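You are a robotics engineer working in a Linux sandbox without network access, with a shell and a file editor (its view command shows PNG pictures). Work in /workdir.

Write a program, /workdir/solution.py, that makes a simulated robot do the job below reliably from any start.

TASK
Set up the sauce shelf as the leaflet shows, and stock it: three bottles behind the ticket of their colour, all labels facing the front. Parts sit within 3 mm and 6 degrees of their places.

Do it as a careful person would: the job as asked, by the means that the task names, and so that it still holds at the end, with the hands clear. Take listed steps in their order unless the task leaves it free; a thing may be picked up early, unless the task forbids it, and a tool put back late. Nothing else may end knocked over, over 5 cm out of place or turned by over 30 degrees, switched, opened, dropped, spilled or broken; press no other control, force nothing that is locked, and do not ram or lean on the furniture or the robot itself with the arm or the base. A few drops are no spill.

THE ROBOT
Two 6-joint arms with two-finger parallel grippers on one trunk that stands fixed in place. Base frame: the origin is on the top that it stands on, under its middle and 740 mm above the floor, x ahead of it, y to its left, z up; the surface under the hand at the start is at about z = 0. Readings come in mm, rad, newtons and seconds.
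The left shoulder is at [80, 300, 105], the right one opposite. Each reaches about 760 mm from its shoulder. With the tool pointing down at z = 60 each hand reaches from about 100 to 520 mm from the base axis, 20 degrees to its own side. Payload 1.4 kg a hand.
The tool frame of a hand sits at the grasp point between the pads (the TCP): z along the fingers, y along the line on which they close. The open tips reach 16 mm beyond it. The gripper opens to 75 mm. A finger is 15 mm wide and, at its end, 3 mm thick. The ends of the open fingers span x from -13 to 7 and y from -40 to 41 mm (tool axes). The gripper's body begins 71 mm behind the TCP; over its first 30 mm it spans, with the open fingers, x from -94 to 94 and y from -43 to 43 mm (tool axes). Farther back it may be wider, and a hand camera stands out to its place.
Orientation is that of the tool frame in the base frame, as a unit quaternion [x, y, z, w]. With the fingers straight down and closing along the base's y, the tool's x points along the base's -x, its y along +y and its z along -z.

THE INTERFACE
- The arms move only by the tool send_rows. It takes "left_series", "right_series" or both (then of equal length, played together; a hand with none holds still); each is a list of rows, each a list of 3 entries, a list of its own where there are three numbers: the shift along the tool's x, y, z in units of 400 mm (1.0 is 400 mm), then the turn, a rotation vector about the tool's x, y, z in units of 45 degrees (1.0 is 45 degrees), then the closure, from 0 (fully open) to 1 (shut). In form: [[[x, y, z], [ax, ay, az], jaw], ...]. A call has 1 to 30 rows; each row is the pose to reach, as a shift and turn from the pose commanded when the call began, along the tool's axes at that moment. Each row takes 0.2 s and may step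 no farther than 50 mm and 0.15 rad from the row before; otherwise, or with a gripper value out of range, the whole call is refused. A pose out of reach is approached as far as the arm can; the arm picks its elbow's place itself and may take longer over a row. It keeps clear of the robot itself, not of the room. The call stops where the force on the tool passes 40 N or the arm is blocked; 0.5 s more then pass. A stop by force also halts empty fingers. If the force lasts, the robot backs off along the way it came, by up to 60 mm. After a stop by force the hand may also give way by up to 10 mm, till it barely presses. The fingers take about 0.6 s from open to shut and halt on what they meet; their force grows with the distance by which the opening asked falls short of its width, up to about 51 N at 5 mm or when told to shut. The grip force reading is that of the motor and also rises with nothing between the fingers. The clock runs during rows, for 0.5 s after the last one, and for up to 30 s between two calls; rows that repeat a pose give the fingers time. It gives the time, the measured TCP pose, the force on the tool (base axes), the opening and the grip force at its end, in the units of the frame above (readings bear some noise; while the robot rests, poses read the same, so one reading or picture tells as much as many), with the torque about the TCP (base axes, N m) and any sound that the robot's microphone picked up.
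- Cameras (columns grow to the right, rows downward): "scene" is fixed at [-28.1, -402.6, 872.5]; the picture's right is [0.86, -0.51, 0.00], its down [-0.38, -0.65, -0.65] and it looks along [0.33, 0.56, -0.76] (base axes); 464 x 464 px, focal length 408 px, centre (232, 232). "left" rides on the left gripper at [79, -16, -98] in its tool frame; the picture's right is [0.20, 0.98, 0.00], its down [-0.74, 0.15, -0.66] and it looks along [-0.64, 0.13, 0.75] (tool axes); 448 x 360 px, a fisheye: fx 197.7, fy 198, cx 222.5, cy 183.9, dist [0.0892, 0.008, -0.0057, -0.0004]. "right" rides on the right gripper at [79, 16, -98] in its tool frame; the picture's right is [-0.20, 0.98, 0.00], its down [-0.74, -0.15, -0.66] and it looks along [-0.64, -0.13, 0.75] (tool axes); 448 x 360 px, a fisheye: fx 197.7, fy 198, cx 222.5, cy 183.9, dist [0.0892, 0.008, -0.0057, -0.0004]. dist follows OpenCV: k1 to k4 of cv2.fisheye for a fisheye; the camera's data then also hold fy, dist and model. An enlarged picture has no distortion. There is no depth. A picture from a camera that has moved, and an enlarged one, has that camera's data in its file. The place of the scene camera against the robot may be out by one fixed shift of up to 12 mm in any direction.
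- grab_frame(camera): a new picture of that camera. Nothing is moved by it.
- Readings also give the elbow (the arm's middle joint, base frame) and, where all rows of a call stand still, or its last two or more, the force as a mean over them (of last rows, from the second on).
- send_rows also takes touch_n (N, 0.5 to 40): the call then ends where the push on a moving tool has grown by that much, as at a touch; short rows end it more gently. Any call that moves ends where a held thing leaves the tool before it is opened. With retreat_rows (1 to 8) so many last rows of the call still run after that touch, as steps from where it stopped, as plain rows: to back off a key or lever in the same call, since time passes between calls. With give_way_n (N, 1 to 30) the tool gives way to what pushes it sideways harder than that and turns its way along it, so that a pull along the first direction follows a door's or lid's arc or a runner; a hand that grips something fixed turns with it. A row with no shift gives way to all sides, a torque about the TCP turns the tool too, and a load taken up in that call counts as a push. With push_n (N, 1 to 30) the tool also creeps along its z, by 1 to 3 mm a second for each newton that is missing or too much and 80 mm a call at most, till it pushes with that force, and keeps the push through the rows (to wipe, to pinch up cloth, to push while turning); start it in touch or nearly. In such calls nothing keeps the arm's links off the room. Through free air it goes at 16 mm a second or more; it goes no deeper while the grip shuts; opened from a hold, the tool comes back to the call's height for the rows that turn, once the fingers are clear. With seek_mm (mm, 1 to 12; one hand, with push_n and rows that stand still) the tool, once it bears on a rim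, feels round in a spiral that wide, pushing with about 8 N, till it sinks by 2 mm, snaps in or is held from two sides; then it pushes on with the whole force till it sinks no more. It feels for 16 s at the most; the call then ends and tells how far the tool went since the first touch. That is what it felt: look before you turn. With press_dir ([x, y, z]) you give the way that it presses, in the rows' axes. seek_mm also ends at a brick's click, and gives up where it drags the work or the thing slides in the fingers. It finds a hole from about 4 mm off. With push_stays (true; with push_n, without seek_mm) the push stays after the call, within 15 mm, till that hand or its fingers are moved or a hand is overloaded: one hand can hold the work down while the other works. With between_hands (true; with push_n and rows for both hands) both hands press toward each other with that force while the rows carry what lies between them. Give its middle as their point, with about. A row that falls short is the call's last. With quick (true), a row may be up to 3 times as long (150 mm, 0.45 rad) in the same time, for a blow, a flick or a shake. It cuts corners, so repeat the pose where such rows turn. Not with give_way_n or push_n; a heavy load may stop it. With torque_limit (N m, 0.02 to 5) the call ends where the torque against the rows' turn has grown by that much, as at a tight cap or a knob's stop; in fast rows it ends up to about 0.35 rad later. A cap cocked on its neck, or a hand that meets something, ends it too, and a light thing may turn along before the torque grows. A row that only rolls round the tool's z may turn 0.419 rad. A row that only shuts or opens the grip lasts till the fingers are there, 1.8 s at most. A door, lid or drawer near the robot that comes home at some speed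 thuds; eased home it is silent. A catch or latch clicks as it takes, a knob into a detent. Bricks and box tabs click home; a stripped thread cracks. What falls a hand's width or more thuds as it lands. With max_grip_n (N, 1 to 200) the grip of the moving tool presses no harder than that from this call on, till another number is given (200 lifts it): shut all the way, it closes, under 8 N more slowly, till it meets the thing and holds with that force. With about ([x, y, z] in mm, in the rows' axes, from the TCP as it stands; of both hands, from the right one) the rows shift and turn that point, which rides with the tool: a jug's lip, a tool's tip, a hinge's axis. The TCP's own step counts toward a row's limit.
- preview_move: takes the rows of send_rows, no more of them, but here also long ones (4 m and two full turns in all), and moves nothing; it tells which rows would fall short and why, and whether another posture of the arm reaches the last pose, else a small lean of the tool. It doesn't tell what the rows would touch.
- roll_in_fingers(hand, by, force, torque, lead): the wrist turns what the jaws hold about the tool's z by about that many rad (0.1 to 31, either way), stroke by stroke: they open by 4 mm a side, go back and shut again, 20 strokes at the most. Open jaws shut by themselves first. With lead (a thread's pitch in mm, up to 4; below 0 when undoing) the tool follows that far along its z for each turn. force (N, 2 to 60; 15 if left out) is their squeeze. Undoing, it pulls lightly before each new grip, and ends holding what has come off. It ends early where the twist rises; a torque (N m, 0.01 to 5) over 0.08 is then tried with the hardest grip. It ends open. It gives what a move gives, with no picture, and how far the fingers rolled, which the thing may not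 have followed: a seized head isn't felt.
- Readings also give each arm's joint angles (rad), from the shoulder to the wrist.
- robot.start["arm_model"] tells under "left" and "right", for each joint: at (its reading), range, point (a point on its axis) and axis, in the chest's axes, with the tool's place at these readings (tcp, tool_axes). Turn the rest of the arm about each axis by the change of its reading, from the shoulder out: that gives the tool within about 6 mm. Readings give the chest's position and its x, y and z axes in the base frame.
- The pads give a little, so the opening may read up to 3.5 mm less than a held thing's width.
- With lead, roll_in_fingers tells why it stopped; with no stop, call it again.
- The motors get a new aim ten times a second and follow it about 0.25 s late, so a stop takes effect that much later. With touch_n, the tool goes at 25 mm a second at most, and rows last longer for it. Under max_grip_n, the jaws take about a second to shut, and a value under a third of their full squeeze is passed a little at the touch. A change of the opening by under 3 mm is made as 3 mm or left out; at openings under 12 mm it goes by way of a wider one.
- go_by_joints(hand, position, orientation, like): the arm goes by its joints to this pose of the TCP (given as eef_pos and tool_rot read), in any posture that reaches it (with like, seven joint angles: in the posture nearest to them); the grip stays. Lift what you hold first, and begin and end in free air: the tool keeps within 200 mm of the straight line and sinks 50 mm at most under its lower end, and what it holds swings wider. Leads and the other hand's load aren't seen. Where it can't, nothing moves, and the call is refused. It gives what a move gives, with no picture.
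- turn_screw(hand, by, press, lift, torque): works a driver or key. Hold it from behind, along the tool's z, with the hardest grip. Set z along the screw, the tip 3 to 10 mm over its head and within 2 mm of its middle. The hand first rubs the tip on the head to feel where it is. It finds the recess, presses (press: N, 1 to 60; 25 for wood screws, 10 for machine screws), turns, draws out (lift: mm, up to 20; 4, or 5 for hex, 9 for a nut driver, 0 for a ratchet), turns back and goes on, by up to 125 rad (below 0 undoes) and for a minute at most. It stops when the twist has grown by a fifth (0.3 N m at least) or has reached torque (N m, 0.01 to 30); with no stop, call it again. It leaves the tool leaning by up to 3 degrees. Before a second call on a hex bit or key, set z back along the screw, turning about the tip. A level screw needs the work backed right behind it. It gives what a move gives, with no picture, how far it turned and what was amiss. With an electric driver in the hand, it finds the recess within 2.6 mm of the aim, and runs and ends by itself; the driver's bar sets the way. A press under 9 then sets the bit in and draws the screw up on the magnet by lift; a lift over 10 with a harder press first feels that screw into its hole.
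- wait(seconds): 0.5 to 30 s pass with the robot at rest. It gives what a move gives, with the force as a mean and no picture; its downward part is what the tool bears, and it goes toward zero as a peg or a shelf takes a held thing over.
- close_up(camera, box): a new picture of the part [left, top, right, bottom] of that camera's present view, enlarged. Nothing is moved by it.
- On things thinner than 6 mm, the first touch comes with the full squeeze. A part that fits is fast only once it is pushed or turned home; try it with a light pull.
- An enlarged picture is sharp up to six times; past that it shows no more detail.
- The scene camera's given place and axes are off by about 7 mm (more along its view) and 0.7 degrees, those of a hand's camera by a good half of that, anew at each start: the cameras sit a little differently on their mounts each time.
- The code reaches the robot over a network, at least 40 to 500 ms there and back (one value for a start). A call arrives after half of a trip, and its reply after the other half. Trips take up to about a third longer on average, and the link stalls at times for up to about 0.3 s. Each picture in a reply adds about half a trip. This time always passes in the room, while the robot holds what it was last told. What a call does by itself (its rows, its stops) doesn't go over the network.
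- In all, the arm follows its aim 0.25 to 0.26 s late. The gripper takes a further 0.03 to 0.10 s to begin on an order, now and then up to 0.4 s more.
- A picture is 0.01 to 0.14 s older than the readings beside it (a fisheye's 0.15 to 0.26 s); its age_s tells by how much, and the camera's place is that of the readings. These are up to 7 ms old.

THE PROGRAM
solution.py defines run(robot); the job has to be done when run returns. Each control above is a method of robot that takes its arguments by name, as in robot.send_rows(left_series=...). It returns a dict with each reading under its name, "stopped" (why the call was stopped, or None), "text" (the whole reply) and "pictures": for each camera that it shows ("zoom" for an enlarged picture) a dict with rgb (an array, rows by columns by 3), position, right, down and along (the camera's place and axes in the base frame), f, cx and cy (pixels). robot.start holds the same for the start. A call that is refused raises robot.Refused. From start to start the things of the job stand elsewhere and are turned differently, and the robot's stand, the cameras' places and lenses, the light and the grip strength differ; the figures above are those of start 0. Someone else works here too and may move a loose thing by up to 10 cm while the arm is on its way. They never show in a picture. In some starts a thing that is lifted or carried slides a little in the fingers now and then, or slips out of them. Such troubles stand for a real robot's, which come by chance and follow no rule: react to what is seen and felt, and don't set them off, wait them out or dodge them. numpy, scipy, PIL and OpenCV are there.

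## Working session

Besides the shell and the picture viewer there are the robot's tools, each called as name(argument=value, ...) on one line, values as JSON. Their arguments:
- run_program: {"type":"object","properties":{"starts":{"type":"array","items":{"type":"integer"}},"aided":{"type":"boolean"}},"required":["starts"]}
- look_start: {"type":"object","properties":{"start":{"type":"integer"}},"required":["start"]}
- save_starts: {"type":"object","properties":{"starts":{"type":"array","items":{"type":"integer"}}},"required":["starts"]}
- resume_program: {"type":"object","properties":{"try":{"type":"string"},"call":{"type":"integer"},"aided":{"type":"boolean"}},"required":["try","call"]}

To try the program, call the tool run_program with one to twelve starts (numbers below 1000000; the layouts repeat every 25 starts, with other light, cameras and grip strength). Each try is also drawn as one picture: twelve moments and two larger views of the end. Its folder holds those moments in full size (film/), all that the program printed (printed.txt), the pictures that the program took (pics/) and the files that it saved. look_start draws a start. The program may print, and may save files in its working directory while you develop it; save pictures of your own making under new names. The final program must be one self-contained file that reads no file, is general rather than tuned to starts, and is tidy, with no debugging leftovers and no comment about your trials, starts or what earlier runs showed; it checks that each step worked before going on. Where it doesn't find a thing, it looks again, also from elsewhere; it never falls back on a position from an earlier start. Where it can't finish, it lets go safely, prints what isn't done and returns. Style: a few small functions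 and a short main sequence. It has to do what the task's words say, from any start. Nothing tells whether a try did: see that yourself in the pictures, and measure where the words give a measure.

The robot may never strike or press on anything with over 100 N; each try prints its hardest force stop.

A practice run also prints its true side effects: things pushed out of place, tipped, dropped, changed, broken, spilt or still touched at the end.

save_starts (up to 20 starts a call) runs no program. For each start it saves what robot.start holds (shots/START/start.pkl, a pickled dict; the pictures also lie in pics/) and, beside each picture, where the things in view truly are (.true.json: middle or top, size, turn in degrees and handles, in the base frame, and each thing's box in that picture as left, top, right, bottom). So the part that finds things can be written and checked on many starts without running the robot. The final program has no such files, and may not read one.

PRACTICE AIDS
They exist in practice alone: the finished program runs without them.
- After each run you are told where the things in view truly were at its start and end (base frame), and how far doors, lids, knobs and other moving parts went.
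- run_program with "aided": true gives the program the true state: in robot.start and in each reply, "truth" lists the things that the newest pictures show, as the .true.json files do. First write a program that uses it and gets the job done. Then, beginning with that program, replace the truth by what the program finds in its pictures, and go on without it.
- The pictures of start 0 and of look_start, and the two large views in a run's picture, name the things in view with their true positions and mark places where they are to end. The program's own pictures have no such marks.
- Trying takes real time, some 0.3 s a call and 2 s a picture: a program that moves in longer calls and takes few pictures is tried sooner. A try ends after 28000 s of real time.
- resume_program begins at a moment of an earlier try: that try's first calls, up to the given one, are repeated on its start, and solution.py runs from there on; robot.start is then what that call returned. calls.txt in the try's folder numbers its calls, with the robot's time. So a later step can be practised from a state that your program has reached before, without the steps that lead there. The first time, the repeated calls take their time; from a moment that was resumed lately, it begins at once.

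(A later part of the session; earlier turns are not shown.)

View /workdir/tmp/sheet0.png

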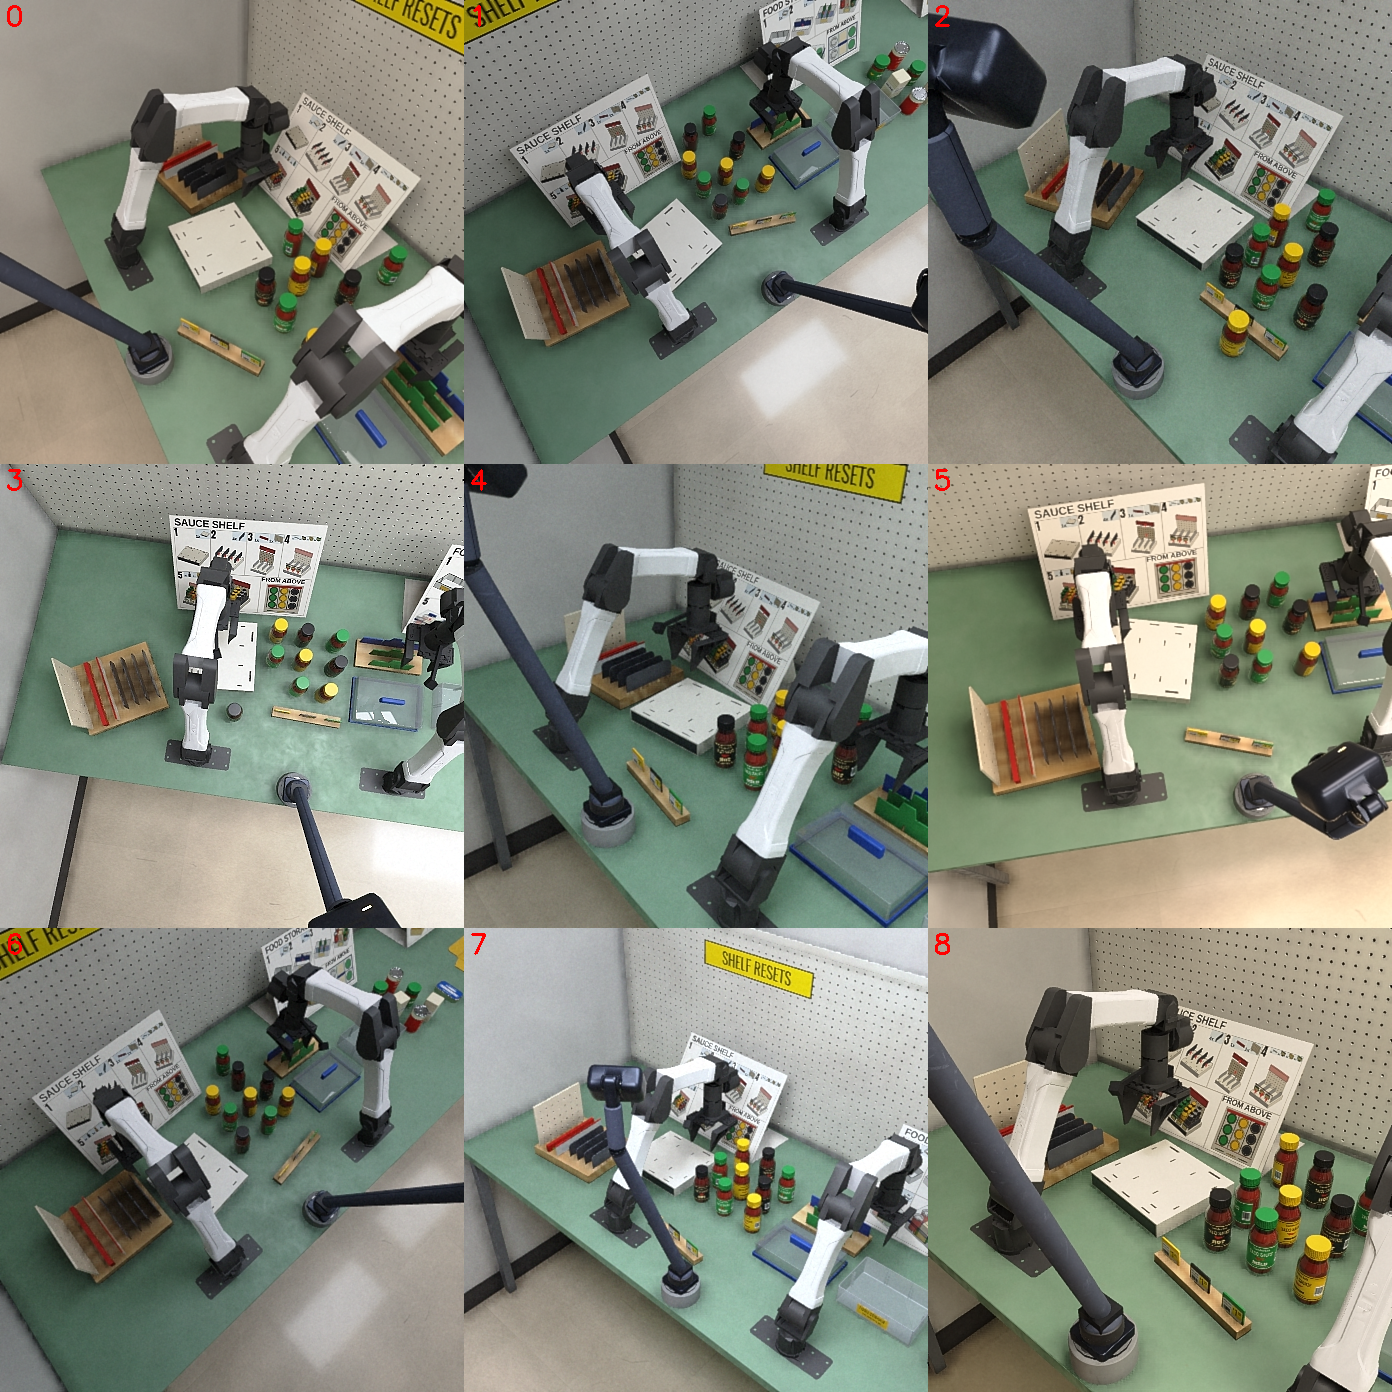

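View /workdir/tmp/sheet1.png

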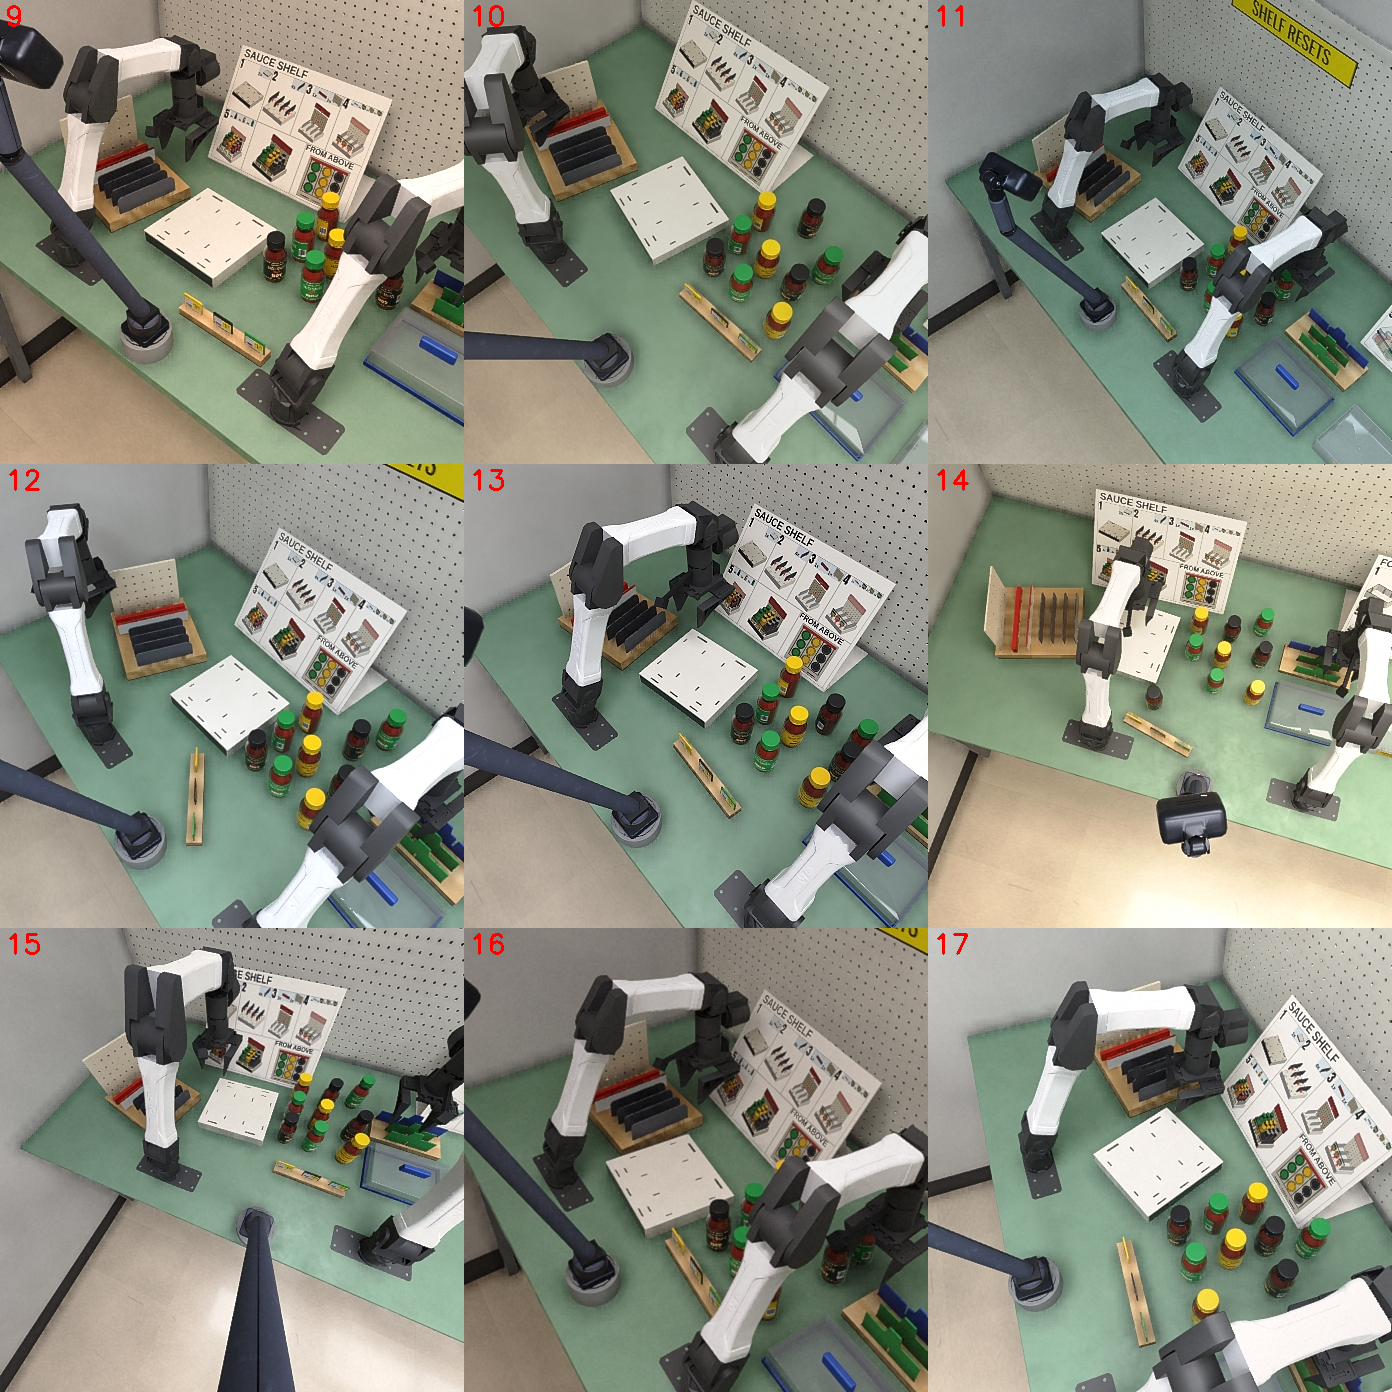

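View /workdir/tmp/sheet2.png

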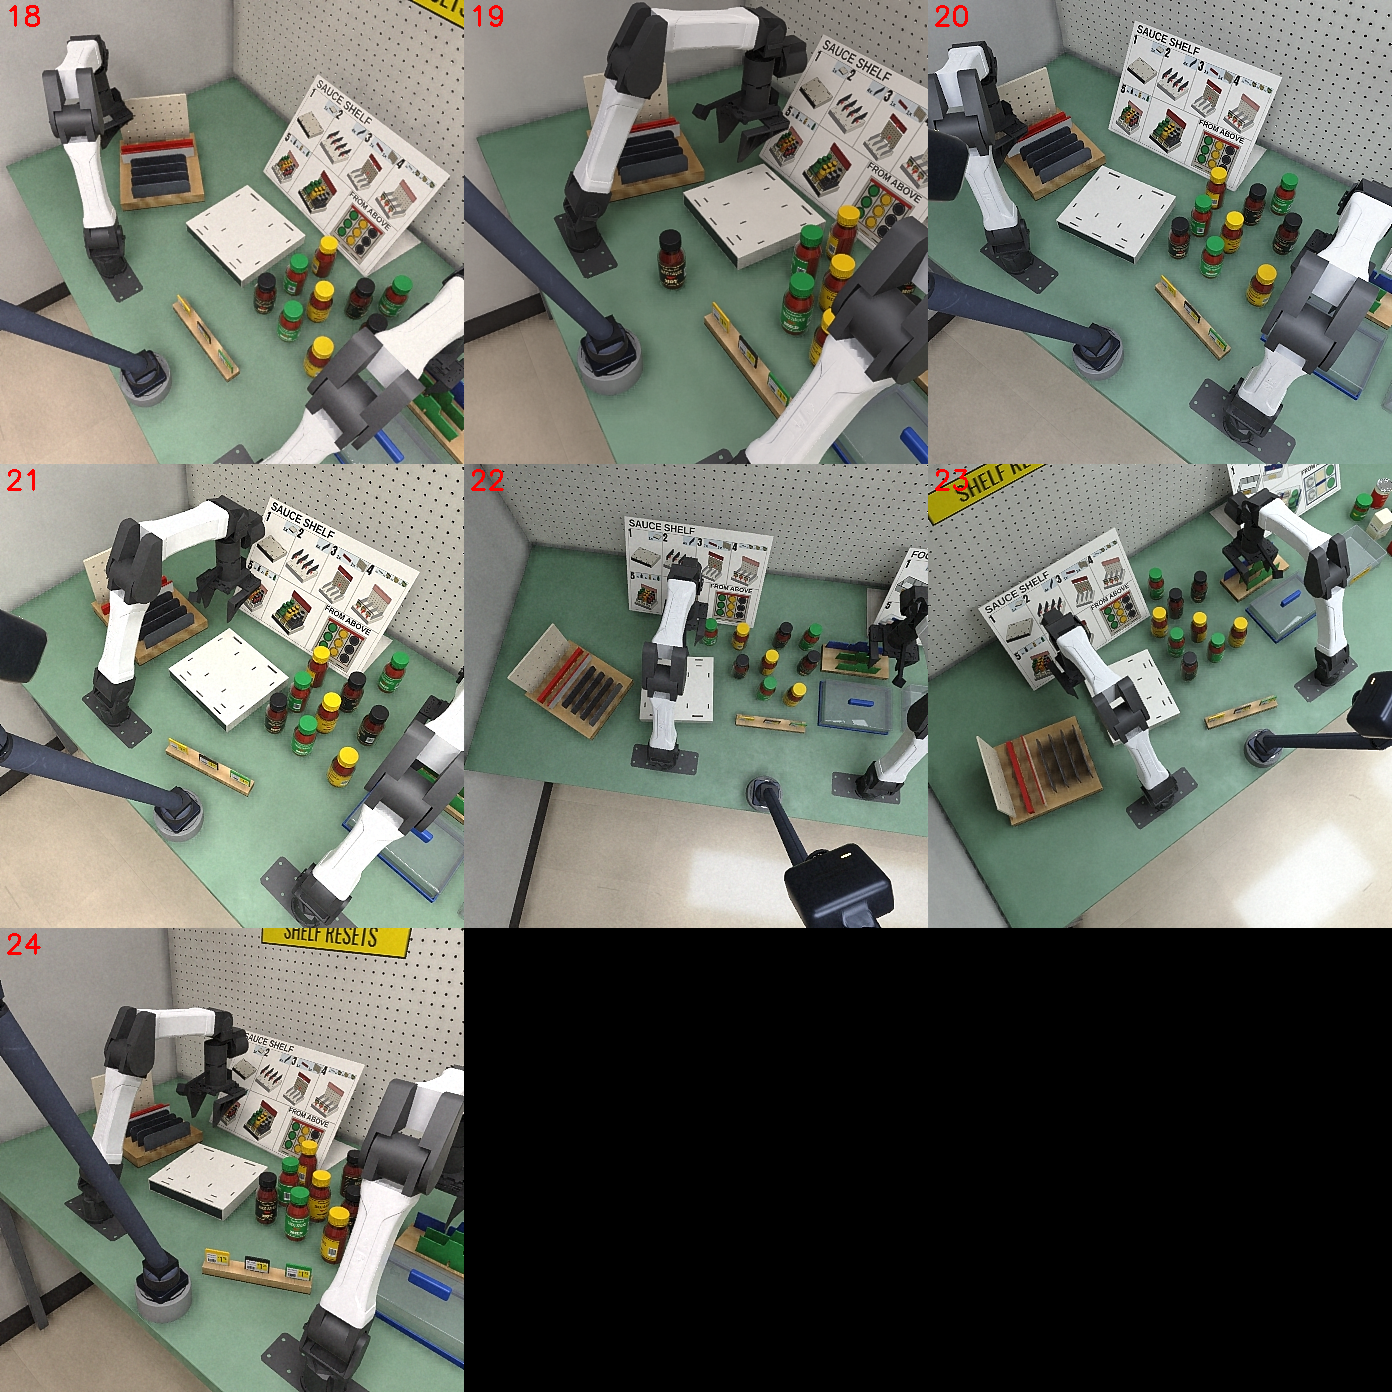

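```bash
cd /workdir; python3 - <<'E'
import json
for s in range(25):
    t=json.load(open(f'shots/{s}/pics/000_scene.true.json'))['things']
    g=lambda n:[ (int(x['centre'][0]),int(x['centre'][1]),int(x['yaw'])) for x in t if n in x['name']]
    print(s,len(t),'deck',g('deck'),'div',g('divider')[:1],'back',g('back'),'tick',g('ticket'))
    print('      ',g('bottle'))
E
```

```text
0 16 deck [(288, 204, -94)] div [(387, 381, 7)] back [(358, 601, 7)] tick [(186, -116, -60), (108, 19, -60)]
       [(305, -75, -55), (452, 94, -144), (607, -103, -105), (305, -174, -146), (392, -12, -13), (469, 7, -160)]
1 16 deck [(286, 188, -80)] div [(315, 391, -7)] back [(342, 611, -7)] tick [(164, -159, -111), (221, -13, -111)]
       [(305, -75, -55), (387, 7, -140), (571, -140, -47), (296, -164, -116), (387, -75, -30), (469, 7, -160)]
2 16 deck [(375, 187, -88)] div [(307, 386, 21)] back [(226, 593, 21)] tick [(232, -153, -90), (232, 3, -90)]
       [(305, -75, -55), (387, 7, -140), (590, -37, -76), (172, -95, -93), (387, -75, -30), (473, 10, -160)]
3 16 deck [(377, 269, -175)] div [(283, 475, 29)] back [(176, 670, 29)] tick [(219, -92, -92), (225, 64, -92)]
       [(305, 25, -55), (387, 107, -140), (462, -76, -80), (297, -57, -99), (387, 25, -30), (469, 107, -160)]
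4 16 deck [(355, 199, -80)] div [(349, 372, 6)] back [(325, 593, 6)] tick [(122, -48, -96), (138, 107, -96)]
       [(305, -75, -55), (387, 7, -140), (566, -130, -59), (306, -170, -120), (387, -75, -30), (473, 15, -174)]
5 16 deck [(383, 190, 75)] div [(229, 372, 6)] back [(207, 593, 6)] tick [(115, -40, -109), (167, 107, -109)]
       [(305, -75, -55), (387, 7, -140), (511, -164, -48), (307, -190, 0), (387, -75, -30), (469, 7, -160)]
6 16 deck [(309, 206, -173)] div [(365, 355, -1)] back [(369, 577, -1)] tick [(174, -151, -82), (152, 3, -82)]
       [(299, -75, -60), (387, 7, -140), (567, -120, -97), (311, -162, -102), (387, -75, -30), (469, 7, -160)]
7 16 deck [(358, 380, -90)] div [(229, 532, 5)] back [(211, 754, 5)] tick [(111, 64, -98), (122, 142, -98)]
       [(305, 118, -59), (387, 207, -140), (472, 20, -77), (306, 14, -101), (390, 126, -25), (486, 201, -168)]
8 16 deck [(359, 197, -100)] div [(303, 393, -4)] back [(316, 615, -4)] tick [(169, -110, -103), (203, 42, -103)]
       [(305, -76, -63), (387, 7, -140), (515, -178, -52), (298, -173, -112), (387, -75, -30), (544, 14, -177)]
9 16 deck [(295, 98, -93)] div [(277, 280, -14)] back [(331, 496, -14)] tick [(113, -177, -89), (110, -22, -89)]
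       [(305, -175, -55), (387, -93, -140), (522, -257, -84), (300, -260, -112), (387, -175, -30), (476, -96, -162)]
10 16 deck [(332, 192, -102)] div [(256, 388, -16)] back [(316, 602, -16)] tick [(229, -171, -87), (220, -15, -87)]
       [(305, -75, -55), (387, 7, -140), (471, -174, -67), (301, -183, -107), (387, -75, -30), (471, 13, -158)]
11 16 deck [(256, 90, -89)] div [(268, 300, 9)] back [(232, 519, 9)] tick [(113, -152, -91), (115, 4, -91)]
       [(255, -175, -55), (337, -93, -140), (435, -263, -108), (250, -258, -118), (337, -175, -30), (426, -86, -161)]
12 16 deck [(358, 175, -86)] div [(305, 388, -19)] back [(376, 598, -19)] tick [(100, -44, -127), (193, 81, -127)]
       [(305, -75, -55), (387, 7, -140), (586, -139, -80), (305, -169, -119), (387, -75, -30), (475, 7, -154)]
13 16 deck [(343, 199, -82)] div [(320, 383, 9)] back [(286, 603, 9)] tick [(168, -92, -96), (184, 63, -96)]
       [(296, -77, -77), (387, 7, -140), (471, -193, -91), (307, -198, -95), (387, -75, -30), (485, 25, -163)]
14 16 deck [(374, 282, -3)] div [(382, 468, 16)] back [(319, 681, 16)] tick [(102, 63, -103), (139, 215, -103)]
       [(305, 25, -55), (387, 107, -140), (521, -68, -107), (303, -91, -107), (387, 25, -30), (472, 114, -162)]
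15 16 deck [(346, 179, 93)] div [(250, 375, -16)] back [(311, 588, -16)] tick [(190, -179, -91), (192, -23, -91)]
       [(305, -75, -55), (387, 7, -140), (533, -177, -79), (304, -183, -107), (387, -75, -30), (469, 7, -160)]
16 16 deck [(247, 144, -95)] div [(315, 300, 2)] back [(309, 522, 2)] tick [(165, -174, -94), (176, -18, -94)]
       [(255, -125, -55), (337, -43, -140), (476, -218, -107), (243, -221, -101), (337, -125, -30), (427, -23, -164)]
17 16 deck [(324, 193, 20)] div [(409, 379, 8)] back [(379, 599, 8)] tick [(175, -153, -95), (188, 2, -95)]
       [(305, -75, -55), (387, 7, -140), (549, -108, -79), (293, -164, -101), (387, -75, -30), (470, 3, 172)]
18 16 deck [(377, 194, -84)] div [(261, 412, -25)] back [(354, 614, -25)] tick [(150, -63, -87), (143, 92, -87)]
       [(305, -75, -55), (387, 7, -140), (532, -155, -85), (304, -168, -111), (387, -75, -30), (473, 8, -176)]
19 16 deck [(389, 190, -90)] div [(259, 380, -10)] back [(296, 599, -10)] tick [(197, -178, -87), (190, -22, -87)]
       [(305, -75, -55), (387, 7, -140), (497, -193, -64), (305, -157, -115), (387, -75, -30), (476, 16, -166)]
20 16 deck [(302, 196, -83)] div [(324, 383, -16)] back [(384, 596, -16)] tick [(159, -181, -105), (200, -30, -105)]
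       [(305, -75, -55), (387, 7, -140), (564, -121, -94), (307, -197, -110), (387, -75, -30), (481, 24, -146)]
21 16 deck [(322, 178, -93)] div [(304, 375, -7)] back [(332, 595, -7)] tick [(142, -37, -74), (100, 113, -74)]
       [(305, -75, -55), (387, 7, -140), (591, -117, -94), (304, -180, -114), (387, -75, -30), (475, 24, -168)]
22 16 deck [(279, 294, 97)] div [(191, 494, -25)] back [(285, 696, -25)] tick [(213, -81, -89), (210, 75, -89)]
       [(305, 25, -55), (466, 217, -138), (492, -96, -52), (298, -59, -117), (389, 27, -15), (464, 120, -167)]
23 16 deck [(343, 202, -11)] div [(281, 403, -14)] back [(334, 619, -14)] tick [(96, -98, -108), (143, 51, -108)]
       [(305, -75, -55), (387, 7, -140), (583, -63, -70), (305, -157, -115), (387, -75, -30), (469, 7, -160)]
24 16 deck [(316, 196, -81)] div [(351, 390, -7)] back [(376, 611, -7)] tick [(192, -158, -62), (119, -20, -62)]
       [(305, -75, -55), (387, 7, -140), (475, -200, -111), (301, -169, -149), (387, -75, -30), (479, 17, -165)]
```

```bash
cd /workdir; cat > solution.py <<'E'
import numpy as np, pickle
def run(robot):
    out=[]
    for box in ([185,0,365,190],[200,20,290,110],[270,50,360,140],[185,65,275,155],[250,110,340,200],[140,145,275,280],[60,55,190,205],[210,275,305,370]):
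        r=robot.close_up(camera="scene",box=box)
        print({k:(v if k!='pictures' else {a:{c:(d.shape if c=='rgb' else d) for c,d in b.items()} for a,b in v.items()}) for k,v in r.items()})
    r=robot.close_up(camera="left",box=[150,100,300,250])
    print({k:(v if k!='pictures' else {a:{c:(d.shape if c=='rgb' else d) for c,d in b.items()} for a,b in v.items()}) for k,v in r.items()})
    print(robot.start.get('truth'))
    print([a for a in dir(robot) if not a.startswith('_')])
E
```

```text
(no output)
```

run_program(starts=[10], aided=true)

```text
start 10: the program ran to its end; ended at 3 s after 9 calls; force stops 0; side effects: none; picture: runs/004_start10/film.png
truly, at the start (base frame, mm): shelf deck middle [332.0, 192.0, 18.0], turned -102.0 degrees; lane divider middle [256.0, 388.0, 48.0], turned -16.0 degrees; lane divider middle [265.0, 421.0, 48.0], turned -16.0 degrees; lane divider middle [274.0, 454.0, 48.0], turned -16.0 degrees; lane divider middle [284.0, 486.0, 48.0], turned -16.0 degrees; front fence middle [293.0, 520.0, 45.0], turned -16.0 degrees; back board middle [316.0, 602.0, 94.0], turned -16.0 degrees; header sign middle [304.0, 559.0, 30.0], turned -16.0 degrees; price ticket middle [229.0, -171.0, 30.0], turned -87.0 degrees; mild sauce bottle middle [305.0, -75.0, 59.0], turned -55.0 degrees; mild sauce bottle middle [387.0, 7.0, 59.0], turned -140.0 degrees; mild sauce bottle middle [471.0, -174.0, 59.0], turned -67.0 degrees; price ticket middle [220.0, -15.0, 30.0], turned -87.0 degrees; medium sauce bottle middle [301.0, -183.0, 59.0], turned -107.0 degrees; medium sauce bottle middle [387.0, -75.0, 59.0], turned -30.0 degrees; medium sauce bottle middle [471.0, 13.0, 59.0], turned -158.0 degrees
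truly, at the end (base frame, mm): shelf deck middle [332.0, 192.0, 18.0], turned -102.0 degrees; lane divider middle [256.0, 388.0, 48.0], turned -16.0 degrees; lane divider middle [265.0, 421.0, 48.0], turned -16.0 degrees; lane divider middle [274.0, 454.0, 48.0], turned -16.0 degrees; lane divider middle [284.0, 486.0, 48.0], turned -16.0 degrees; front fence middle [293.0, 520.0, 45.0], turned -16.0 degrees; back board middle [316.0, 602.0, 94.0], turned -16.0 degrees; header sign middle [304.0, 559.0, 30.0], turned -16.0 degrees; price ticket middle [229.0, -171.0, 30.0], turned -87.0 degrees; mild sauce bottle middle [305.0, -75.0, 59.0], turned -55.0 degrees; mild sauce bottle middle [387.0, 7.0, 59.0], turned -140.0 degrees; mild sauce bottle middle [471.0, -174.0, 59.0], turned -67.0 degrees; price ticket middle [220.0, -15.0, 30.0], turned -87.0 degrees; medium sauce bottle middle [301.0, -183.0, 59.0], turned -107.0 degrees; medium sauce bottle middle [387.0, -75.0, 59.0], turned -30.0 degrees; medium sauce bottle middle [471.0, 13.0, 59.0], turned -158.0 degrees
13.7]), 'right': array([-0.2076,  0.9782,  0.007 ]), 'down': array([0.7397, 0.1523, 0.6555]), 'along': array([ 0.64  ,  0.1413, -0.7552]), 'f': 543.6, 'cx': 215.6, 'cy': 252.1, 'age_s': 0.25, 'rgb': (448, 448, 3)}}}
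[{'name': 'shelf deck', 'centre': [332.0, 192.0, 18.0], 'size': [220.0, 205.0, 36.0], 'yaw': -102.0, 'tilt': 0, 'foot_top_z': [0.0, 36.0]}, {'name': 'lane divider', 'centre': [256.0, 388.0, 48.0], 'size': [152.0, 3.0, 58.0], 'yaw': -16.0, 'tilt': 0, 'foot_top_z': [19.0, 77.0]}, {'name': 'lane divider', 'centre': [265.0, 421.0, 48.0], 'size': [152.0, 3.0, 58.0], 'yaw': -16.0, 'tilt': 0, 'foot_top_z': [19.0, 77.0]}, {'name': 'lane divider', 'centre': [274.0, 454.0, 48.0], 'size': [152.0, 3.0, 58.0], 'yaw': -16.0, 'tilt': 0, 'foot_top_z': [19.0, 77.0]}, {'name': 'lane divider', 'centre': [284.0, 486.0, 48.0], 'size': [152.0, 3.0, 58.0], 'yaw': -16.0, 'tilt': 0, 'foot_top_z': [19.0, 77.0]}, {'name': 'front fence', 'centre': [293.0, 520.0, 45.0], 'size': [200.0, 4.0, 52.0], 'yaw': -16.0, 'tilt': 0, 'foot_top_z': [19.0, 71.0]}, {'name': 'back board', 'centre': [316.0, 602.0, 94.0], 'size': [194.0, 5.0, 174.0], 'yaw': -16.0, 'tilt': 0, 'foot_top_z': [7.0, 181.0]}, {'name': 'header sign', 'centre': [304.0, 559.0, 30.0], 'size': [204.0, 12.0, 50.0], 'yaw': -16.0, 'tilt': 0, 'foot_top_z': [5.0, 55.0]}, {'name': 'price ticket', 'centre': [229.0, -171.0, 30.0], 'size': [48.0, 3.0, 46.0], 'yaw': -87.0, 'tilt': 0, 'foot_top_z': [7.0, 53.0]}, {'name': 'mild sauce bottle', 'centre': [305.0, -75.0, 59.0], 'size': [50.0, 50.0, 118.0], 'yaw': -55.0, 'tilt': 0, 'foot_top_z': [0.0, 118.0]}, {'name': 'mild sauce bottle', 'centre': [387.0, 7.0, 59.0], 'size': [50.0, 50.0, 118.0], 'yaw': -140.0, 'tilt': 0, 'foot_top_z': [0.0, 118.0]}, {'name': 'mild sauce bottle', 'centre': [471.0, -174.0, 59.0], 'size': [50.0, 50.0, 118.0], 'yaw': -67.0, 'tilt': 0, 'foot_top_z': [0.0, 118.0]}, {'name': 'price ticket', 'centre': [220.0, -15.0, 30.0], 'size': [48.0, 3.0, 46.0], 'yaw': -87.0, 'tilt': 0, 'foot_top_z':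 [7.0, 53.0]}, {'name': 'medium sauce bottle', 'centre': [301.0, -183.0, 59.0], 'size': [50.0, 50.0, 118.0], 'yaw': -107.0, 'tilt': 0, 'foot_top_z': [0.0, 118.0]}, {'name': 'medium sauce bottle', 'centre': [387.0, -75.0, 59.0], 'size': [50.0, 50.0, 118.0], 'yaw': -30.0, 'tilt': 0, 'foot_top_z': [0.0, 118.0]}, {'name': 'medium sauce bottle', 'centre': [471.0, 13.0, 59.0], 'size': [50.0, 50.0, 118.0], 'yaw': -158.0, 'tilt': 0, 'foot_top_z': [0.0, 118.0]}]
['Refused', 'start']
```

```bash
cd /workdir; ls -R runs/004_start10; head -c 1500 runs/004_start10/printed.txt; cat runs/004_start10/calls.txt; python3 - <<'E'
from PIL import Image
import glob, numpy as np
fs=sorted(glob.glob('runs/004_start10/pics/*zoom*.png'))
print(fs)
ims=[Image.open(f).convert('RGB') for f in fs]
print([i.size for i in ims])
W=Image.new('RGB',(464*3,464*3))
for i,m in enumerate(ims[:9]): W.paste(m,(i%3*464,i//3*464))
W.save('tmp/a.png')
E
```

```text
runs/004_start10:
calls.txt
film
film.png
pics
printed.txt
solution.py

runs/004_start10/film:
00_0s.png
01_0s.png
02_0s.png
03_0s.png
04_0s.png
05_0s.png
06_3s.png
07_3s.png
08_3s.png
09_3s.png
10_3s.png
11_3s.png

runs/004_start10/pics:
000_left.json
000_left.png
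000_right.json
000_right.png
000_scene.json
000_scene.png
001_zoom.json
001_zoom.png
002_zoom.json
002_zoom.png
003_zoom.json
003_zoom.png
004_zoom.json
004_zoom.png
005_zoom.json
005_zoom.png
006_zoom.json
006_zoom.png
007_zoom.json
007_zoom.png
008_zoom.json
008_zoom.png
009_zoom.json
009_zoom.png
{'stopped': None, 'text': '2.44 times; it has an f, cx and cy of its own', '2.44 times; it has an f, cx and cy of its own': '', 'truth': [{'name': 'shelf deck', 'centre': [332.0, 192.0, 18.0], 'size': [220.0, 205.0, 36.0], 'yaw': -102.0, 'tilt': 0, 'foot_top_z': [0.0, 36.0]}, {'name': 'lane divider', 'centre': [256.0, 388.0, 48.0], 'size': [152.0, 3.0, 58.0], 'yaw': -16.0, 'tilt': 0, 'foot_top_z': [19.0, 77.0]}, {'name': 'lane divider', 'centre': [265.0, 421.0, 48.0], 'size': [152.0, 3.0, 58.0], 'yaw': -16.0, 'tilt': 0, 'foot_top_z': [19.0, 77.0]}, {'name': 'lane divider', 'centre': [274.0, 454.0, 48.0], 'size': [152.0, 3.0, 58.0], 'yaw': -16.0, 'tilt': 0, 'foot_top_z': [19.0, 77.0]}, {'name': 'lane divider', 'centre': [284.0, 486.0, 48.0], 'size': [152.0, 3.0, 58.0], 'yaw': -16.0, 'tilt': 0, 'foot_top_z': [19.0, 77.0]}, {'name': 'front fence', 'centre': [293.0, 520.0, 45.0], 'size': [200.0, 4.0, 52.0], 'yaw': -16.0, 'tilt': 0, 'foot_top_z': [19.0, 71.0]}, {'name': 'back board', 'centre': [316.0, 602.0, 94.0], 'size': [194.0, 5.0, 174.0], 'yaw': -16.0, 'tilt': 0, 'foot_top_z': [7.0, 181.0]}, {'name': 'header sign', 'centre': [304.0, 559.0, 30.0], 'size': [204.0, 12.0, 50.0], 'yaw': -16.0, 'tilt': 0, 'foot_top_z': [5.0, 55.0]}, {'name': 'price ticket', 'centre': [229.0, -171.0, 30.0], 'size': [48.0, 3.0, 46.0], 'yaw': -87.0, 'tilt': 0, 'foot_top_z': [7.0, 53.0]}, {'name': 'mild sauce bottle', 'centre': [305.0, -75.0, 59.0], 'size': [50.0, 50.0, 118.0], 'yaw': -55.0, 'tilt': 0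,1 0.1 s close_up
2 0.4 s close_up
3 0.8 s close_up
4 1.1 s close_up
5 1.4 s close_up
6 1.6 s close_up
7 2.0 s close_up
8 2.2 s close_up
9 2.5 s close_up
['runs/004_start10/pics/001_zoom.png', 'runs/004_start10/pics/002_zoom.png', 'runs/004_start10/pics/003_zoom.png', 'runs/004_start10/pics/004_zoom.png', 'runs/004_start10/pics/005_zoom.png', 'runs/004_start10/pics/006_zoom.png', 'runs/004_start10/pics/007_zoom.png', 'runs/004_start10/pics/008_zoom.png', 'runs/004_start10/pics/009_zoom.png']
[(464, 464), (464, 464), (464, 464), (464, 464), (464, 464), (464, 464), (464, 464), (464, 464), (448, 448)]
```

View /workdir/tmp/a.png

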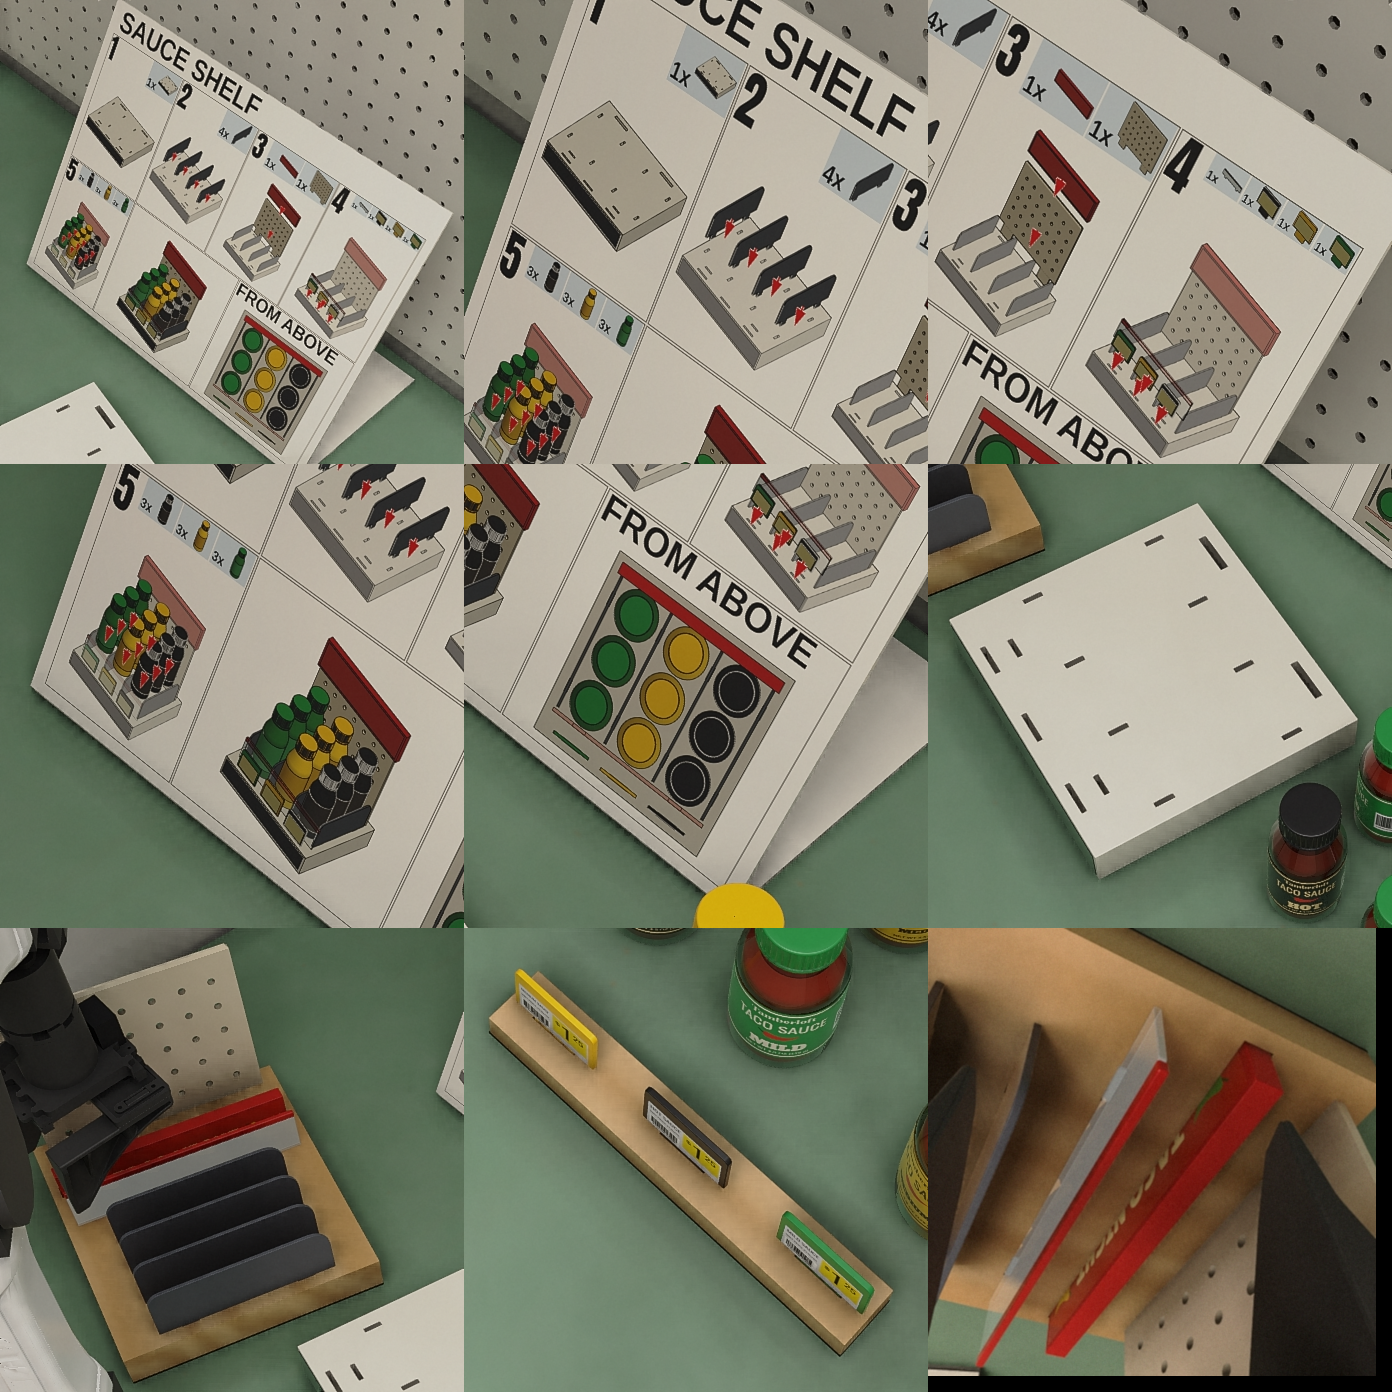

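View /workdir/runs/004_start10/film.png

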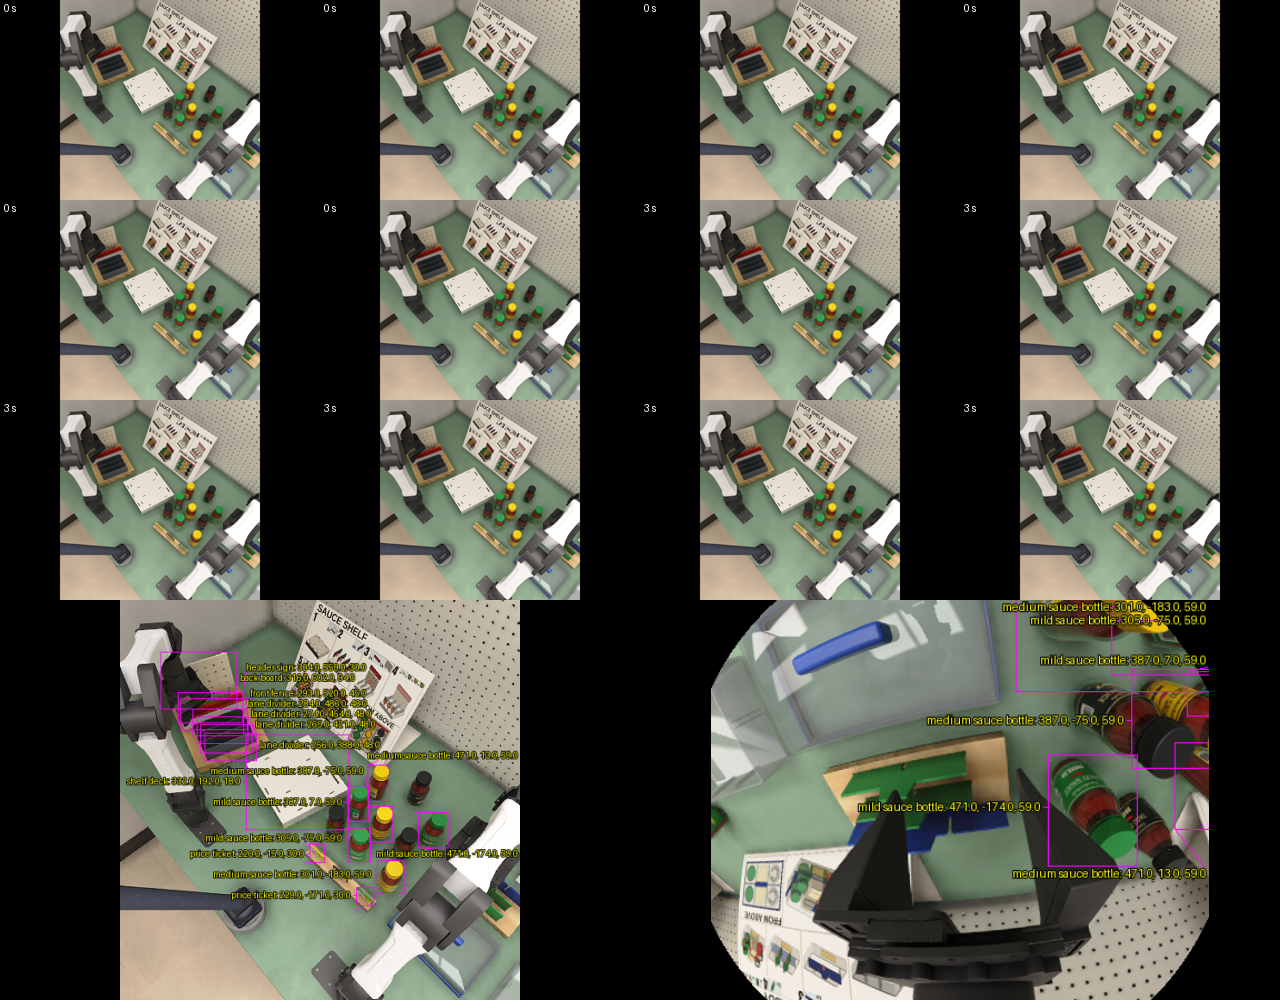

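```bash
cd /workdir; cat runs/004_start10/pics/006_zoom.json; echo; cat > tmp/deck0.py <<'E'
import numpy as np, cv2, json
from scipy.optimize import least_squares
from scipy.spatial.transform import Rotation as Rot
c=json.load(open('runs/004_start10/pics/006_zoom.json'))
im=cv2.imread('runs/004_start10/pics/006_zoom.png')
R=np.array([c['right'],c['down'],c['along']]).T; p=np.array(c['position'])
a=np.radians(-102); Rd=Rot.from_euler('z',a).as_matrix(); pd=np.array([332,192,0.])
def proj(P,x):
    Q=(P@Rd.T+pd-p)@R
    Q=Q+x[:3]
    Q=(Q-Q.mean(0))@Rot.from_rotvec(x[3:6]).as_matrix().T+Q.mean(0)
    return np.c_[c['f']*Q[:,0]/Q[:,2]+c['cx'],c['f']*Q[:,1]/Q[:,2]+c['cy']]
P=np.array([[-110,-102.5,36],[110,-102.5,36],[110,102.5,36],[-110,102.5,36]])
print(proj(P,np.zeros(6)))
obs=np.array([[21,156],[166,393],[429,255],[270,39.5]])
H=cv2.getPerspectiveTransform(np.float32(obs),np.float32(np.c_[(P[:,0]+120)*5,(112.5-P[:,1])*5]))
cv2.imwrite('tmp/a.png',cv2.warpPerspective(im,H,(1200,1125),flags=cv2.INTER_CUBIC))
E
python3 tmp/deck0.py
```

```text
{"position": [-20.0, -276.7, 939.0], "right": [0.7314, -0.682, 0.0], "down": [-0.5948, -0.6379, -0.4891], "along": [0.3336, 0.3577, -0.8722], "f": 1544.5, "cx": 316.2, "cy": 299.0, "age_s": 0.024}
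[[ 24.08208155 153.59767756]
 [172.03203979 394.04537605]
 [437.01002807 254.24112362]
 [274.38395921  35.90838942]]
```

View /workdir/tmp/a.png

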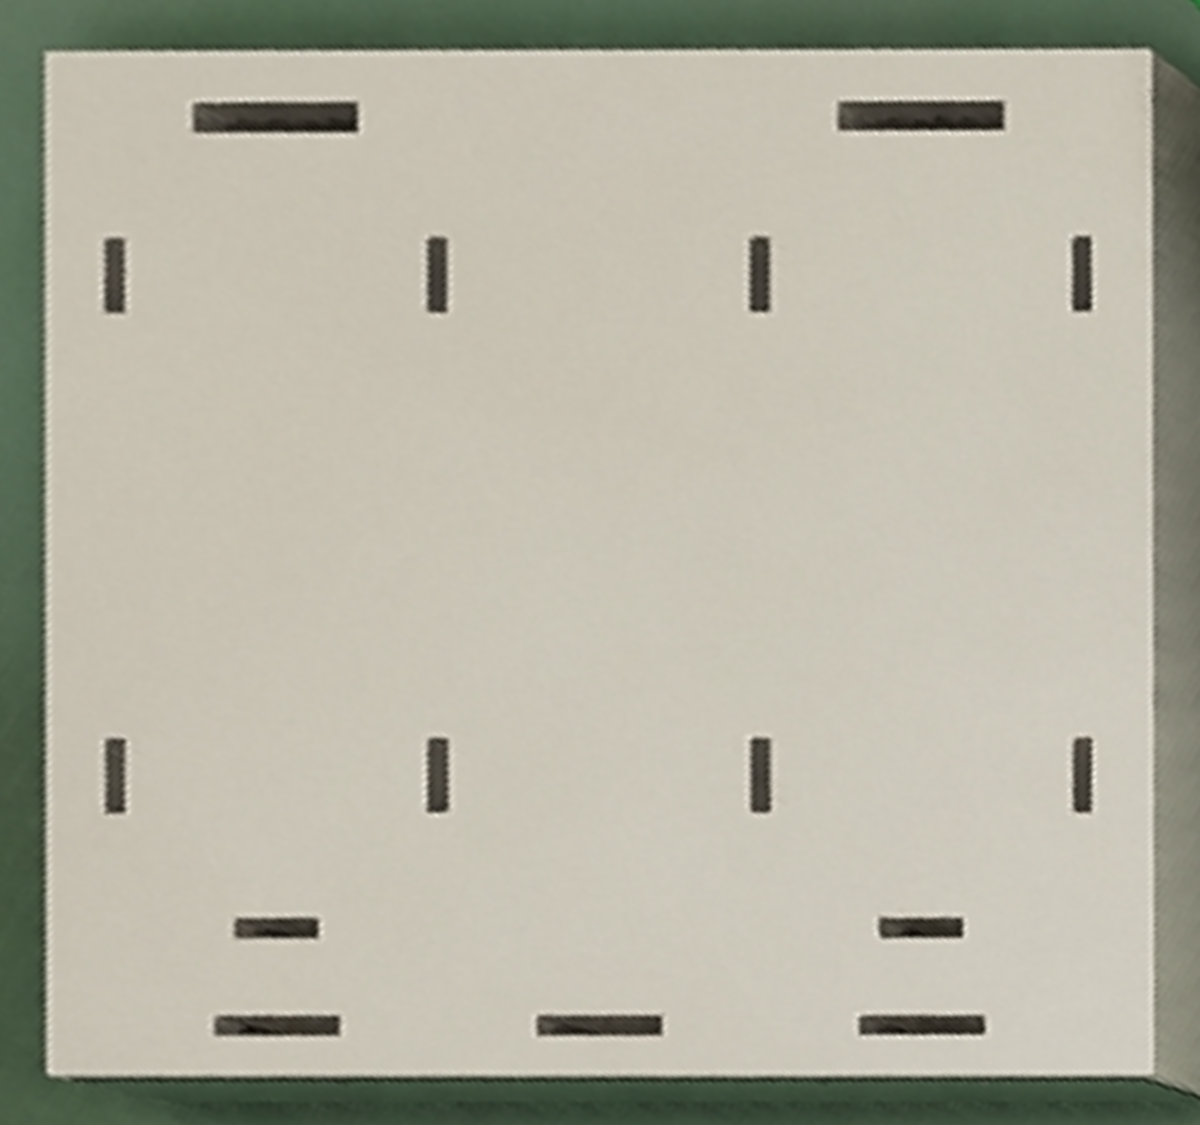

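```bash
cd /workdir; cat > solution.py <<'E'
import numpy as np, pickle, os, sys, time
from scipy.spatial.transform import Rotation as Rot
def show(tag,r):
    print('==',tag, list(r.get('pictures',{}).keys()), r['stopped'])
    print('\n'.join(l for l in r['text'].split('\n') if not l.startswith('right') and not l.startswith('chest')))
def rows(d,a,n,j=0.):
    return [[list(np.array(d)*(i+1)/n/400),list(np.array(a)*(i+1)/n/45),j] for i in range(n)]
def run(robot):
    print(os.getcwd(), os.listdir('.'), os.path.exists('/workdir/tmp'), os.cpu_count())
    t=time.time()
    show('pv',robot.preview_move(left_series=rows([0,0,-200],[0,0,0],10)))
    show('still',robot.send_rows(left_series=rows([0,0,0],[0,0,0],2)));print(time.time()-t)
    show('up',robot.send_rows(left_series=rows([0,0,-50],[0,0,0],3)));print(time.time()-t)
    show('wait',robot.wait(seconds=1));print(time.time()-t)
    show('down',robot.send_rows(left_series=rows([0,0,50],[0,0,0],3)));print(time.time()-t)
    show('up',robot.send_rows(left_series=rows([0,0,-50],[0,0,0],3)));print(time.time()-t)
    for i in range(6):
        show('x1',robot.send_rows(left_series=rows([1,0,0],[0,0,0],1)));print(time.time()-t)
    for i in range(6):
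        show('y1',robot.send_rows(left_series=rows([0,1,0],[0,0,0],1)));print(time.time()-t)
    show('tilt',robot.send_rows(left_series=rows([0,0,0],[0,-30,0],5)));print(time.time()-t)
    show('tilt back',robot.send_rows(left_series=rows([0,0,0],[0,30,0],5)));print(time.time()-t)
    show('far',robot.send_rows(left_series=rows([0,0,-100],[0,0,0],5)));print(time.time()-t)
    show('back',robot.send_rows(left_series=rows([0,0,30],[0,0,0],5)));print(time.time()-t)
    show('grab',robot.grab_frame(camera='left'));print(time.time()-t)
    show('gbj',robot.go_by_joints(hand='left',position=[350,300,150],orientation=[0,1,0,0]));print(time.time()-t)
    show('still',robot.send_rows(left_series=rows([0,0,0],[0,0,0],2)));print(time.time()-t)
    show('shut',robot.send_rows(left_series=rows([0,0,0],[0,0,0],1,1.)));print(time.time()-t)
    show('half',robot.send_rows(left_series=rows([0,0,0],[0,0,0],1,.5)));print(time.time()-t)
    show('.75',robot.send_rows(left_series=rows([0,0,0],[0,0,0],1,.75)));print(time.time()-t)
    show('shut',robot.send_rows(left_series=rows([0,0,0],[0,0,0],1,1.)));print(time.time()-t)
    show('touch',robot.send_rows(left_series=rows([0,0,130],[0,0,0],20,1.),touch_n=5));print(time.time()-t)
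    show('up',robot.send_rows(left_series=rows([0,0,-50],[0,0,0],3,1.)));print(time.time()-t)
E
```

```text
(no output)
```

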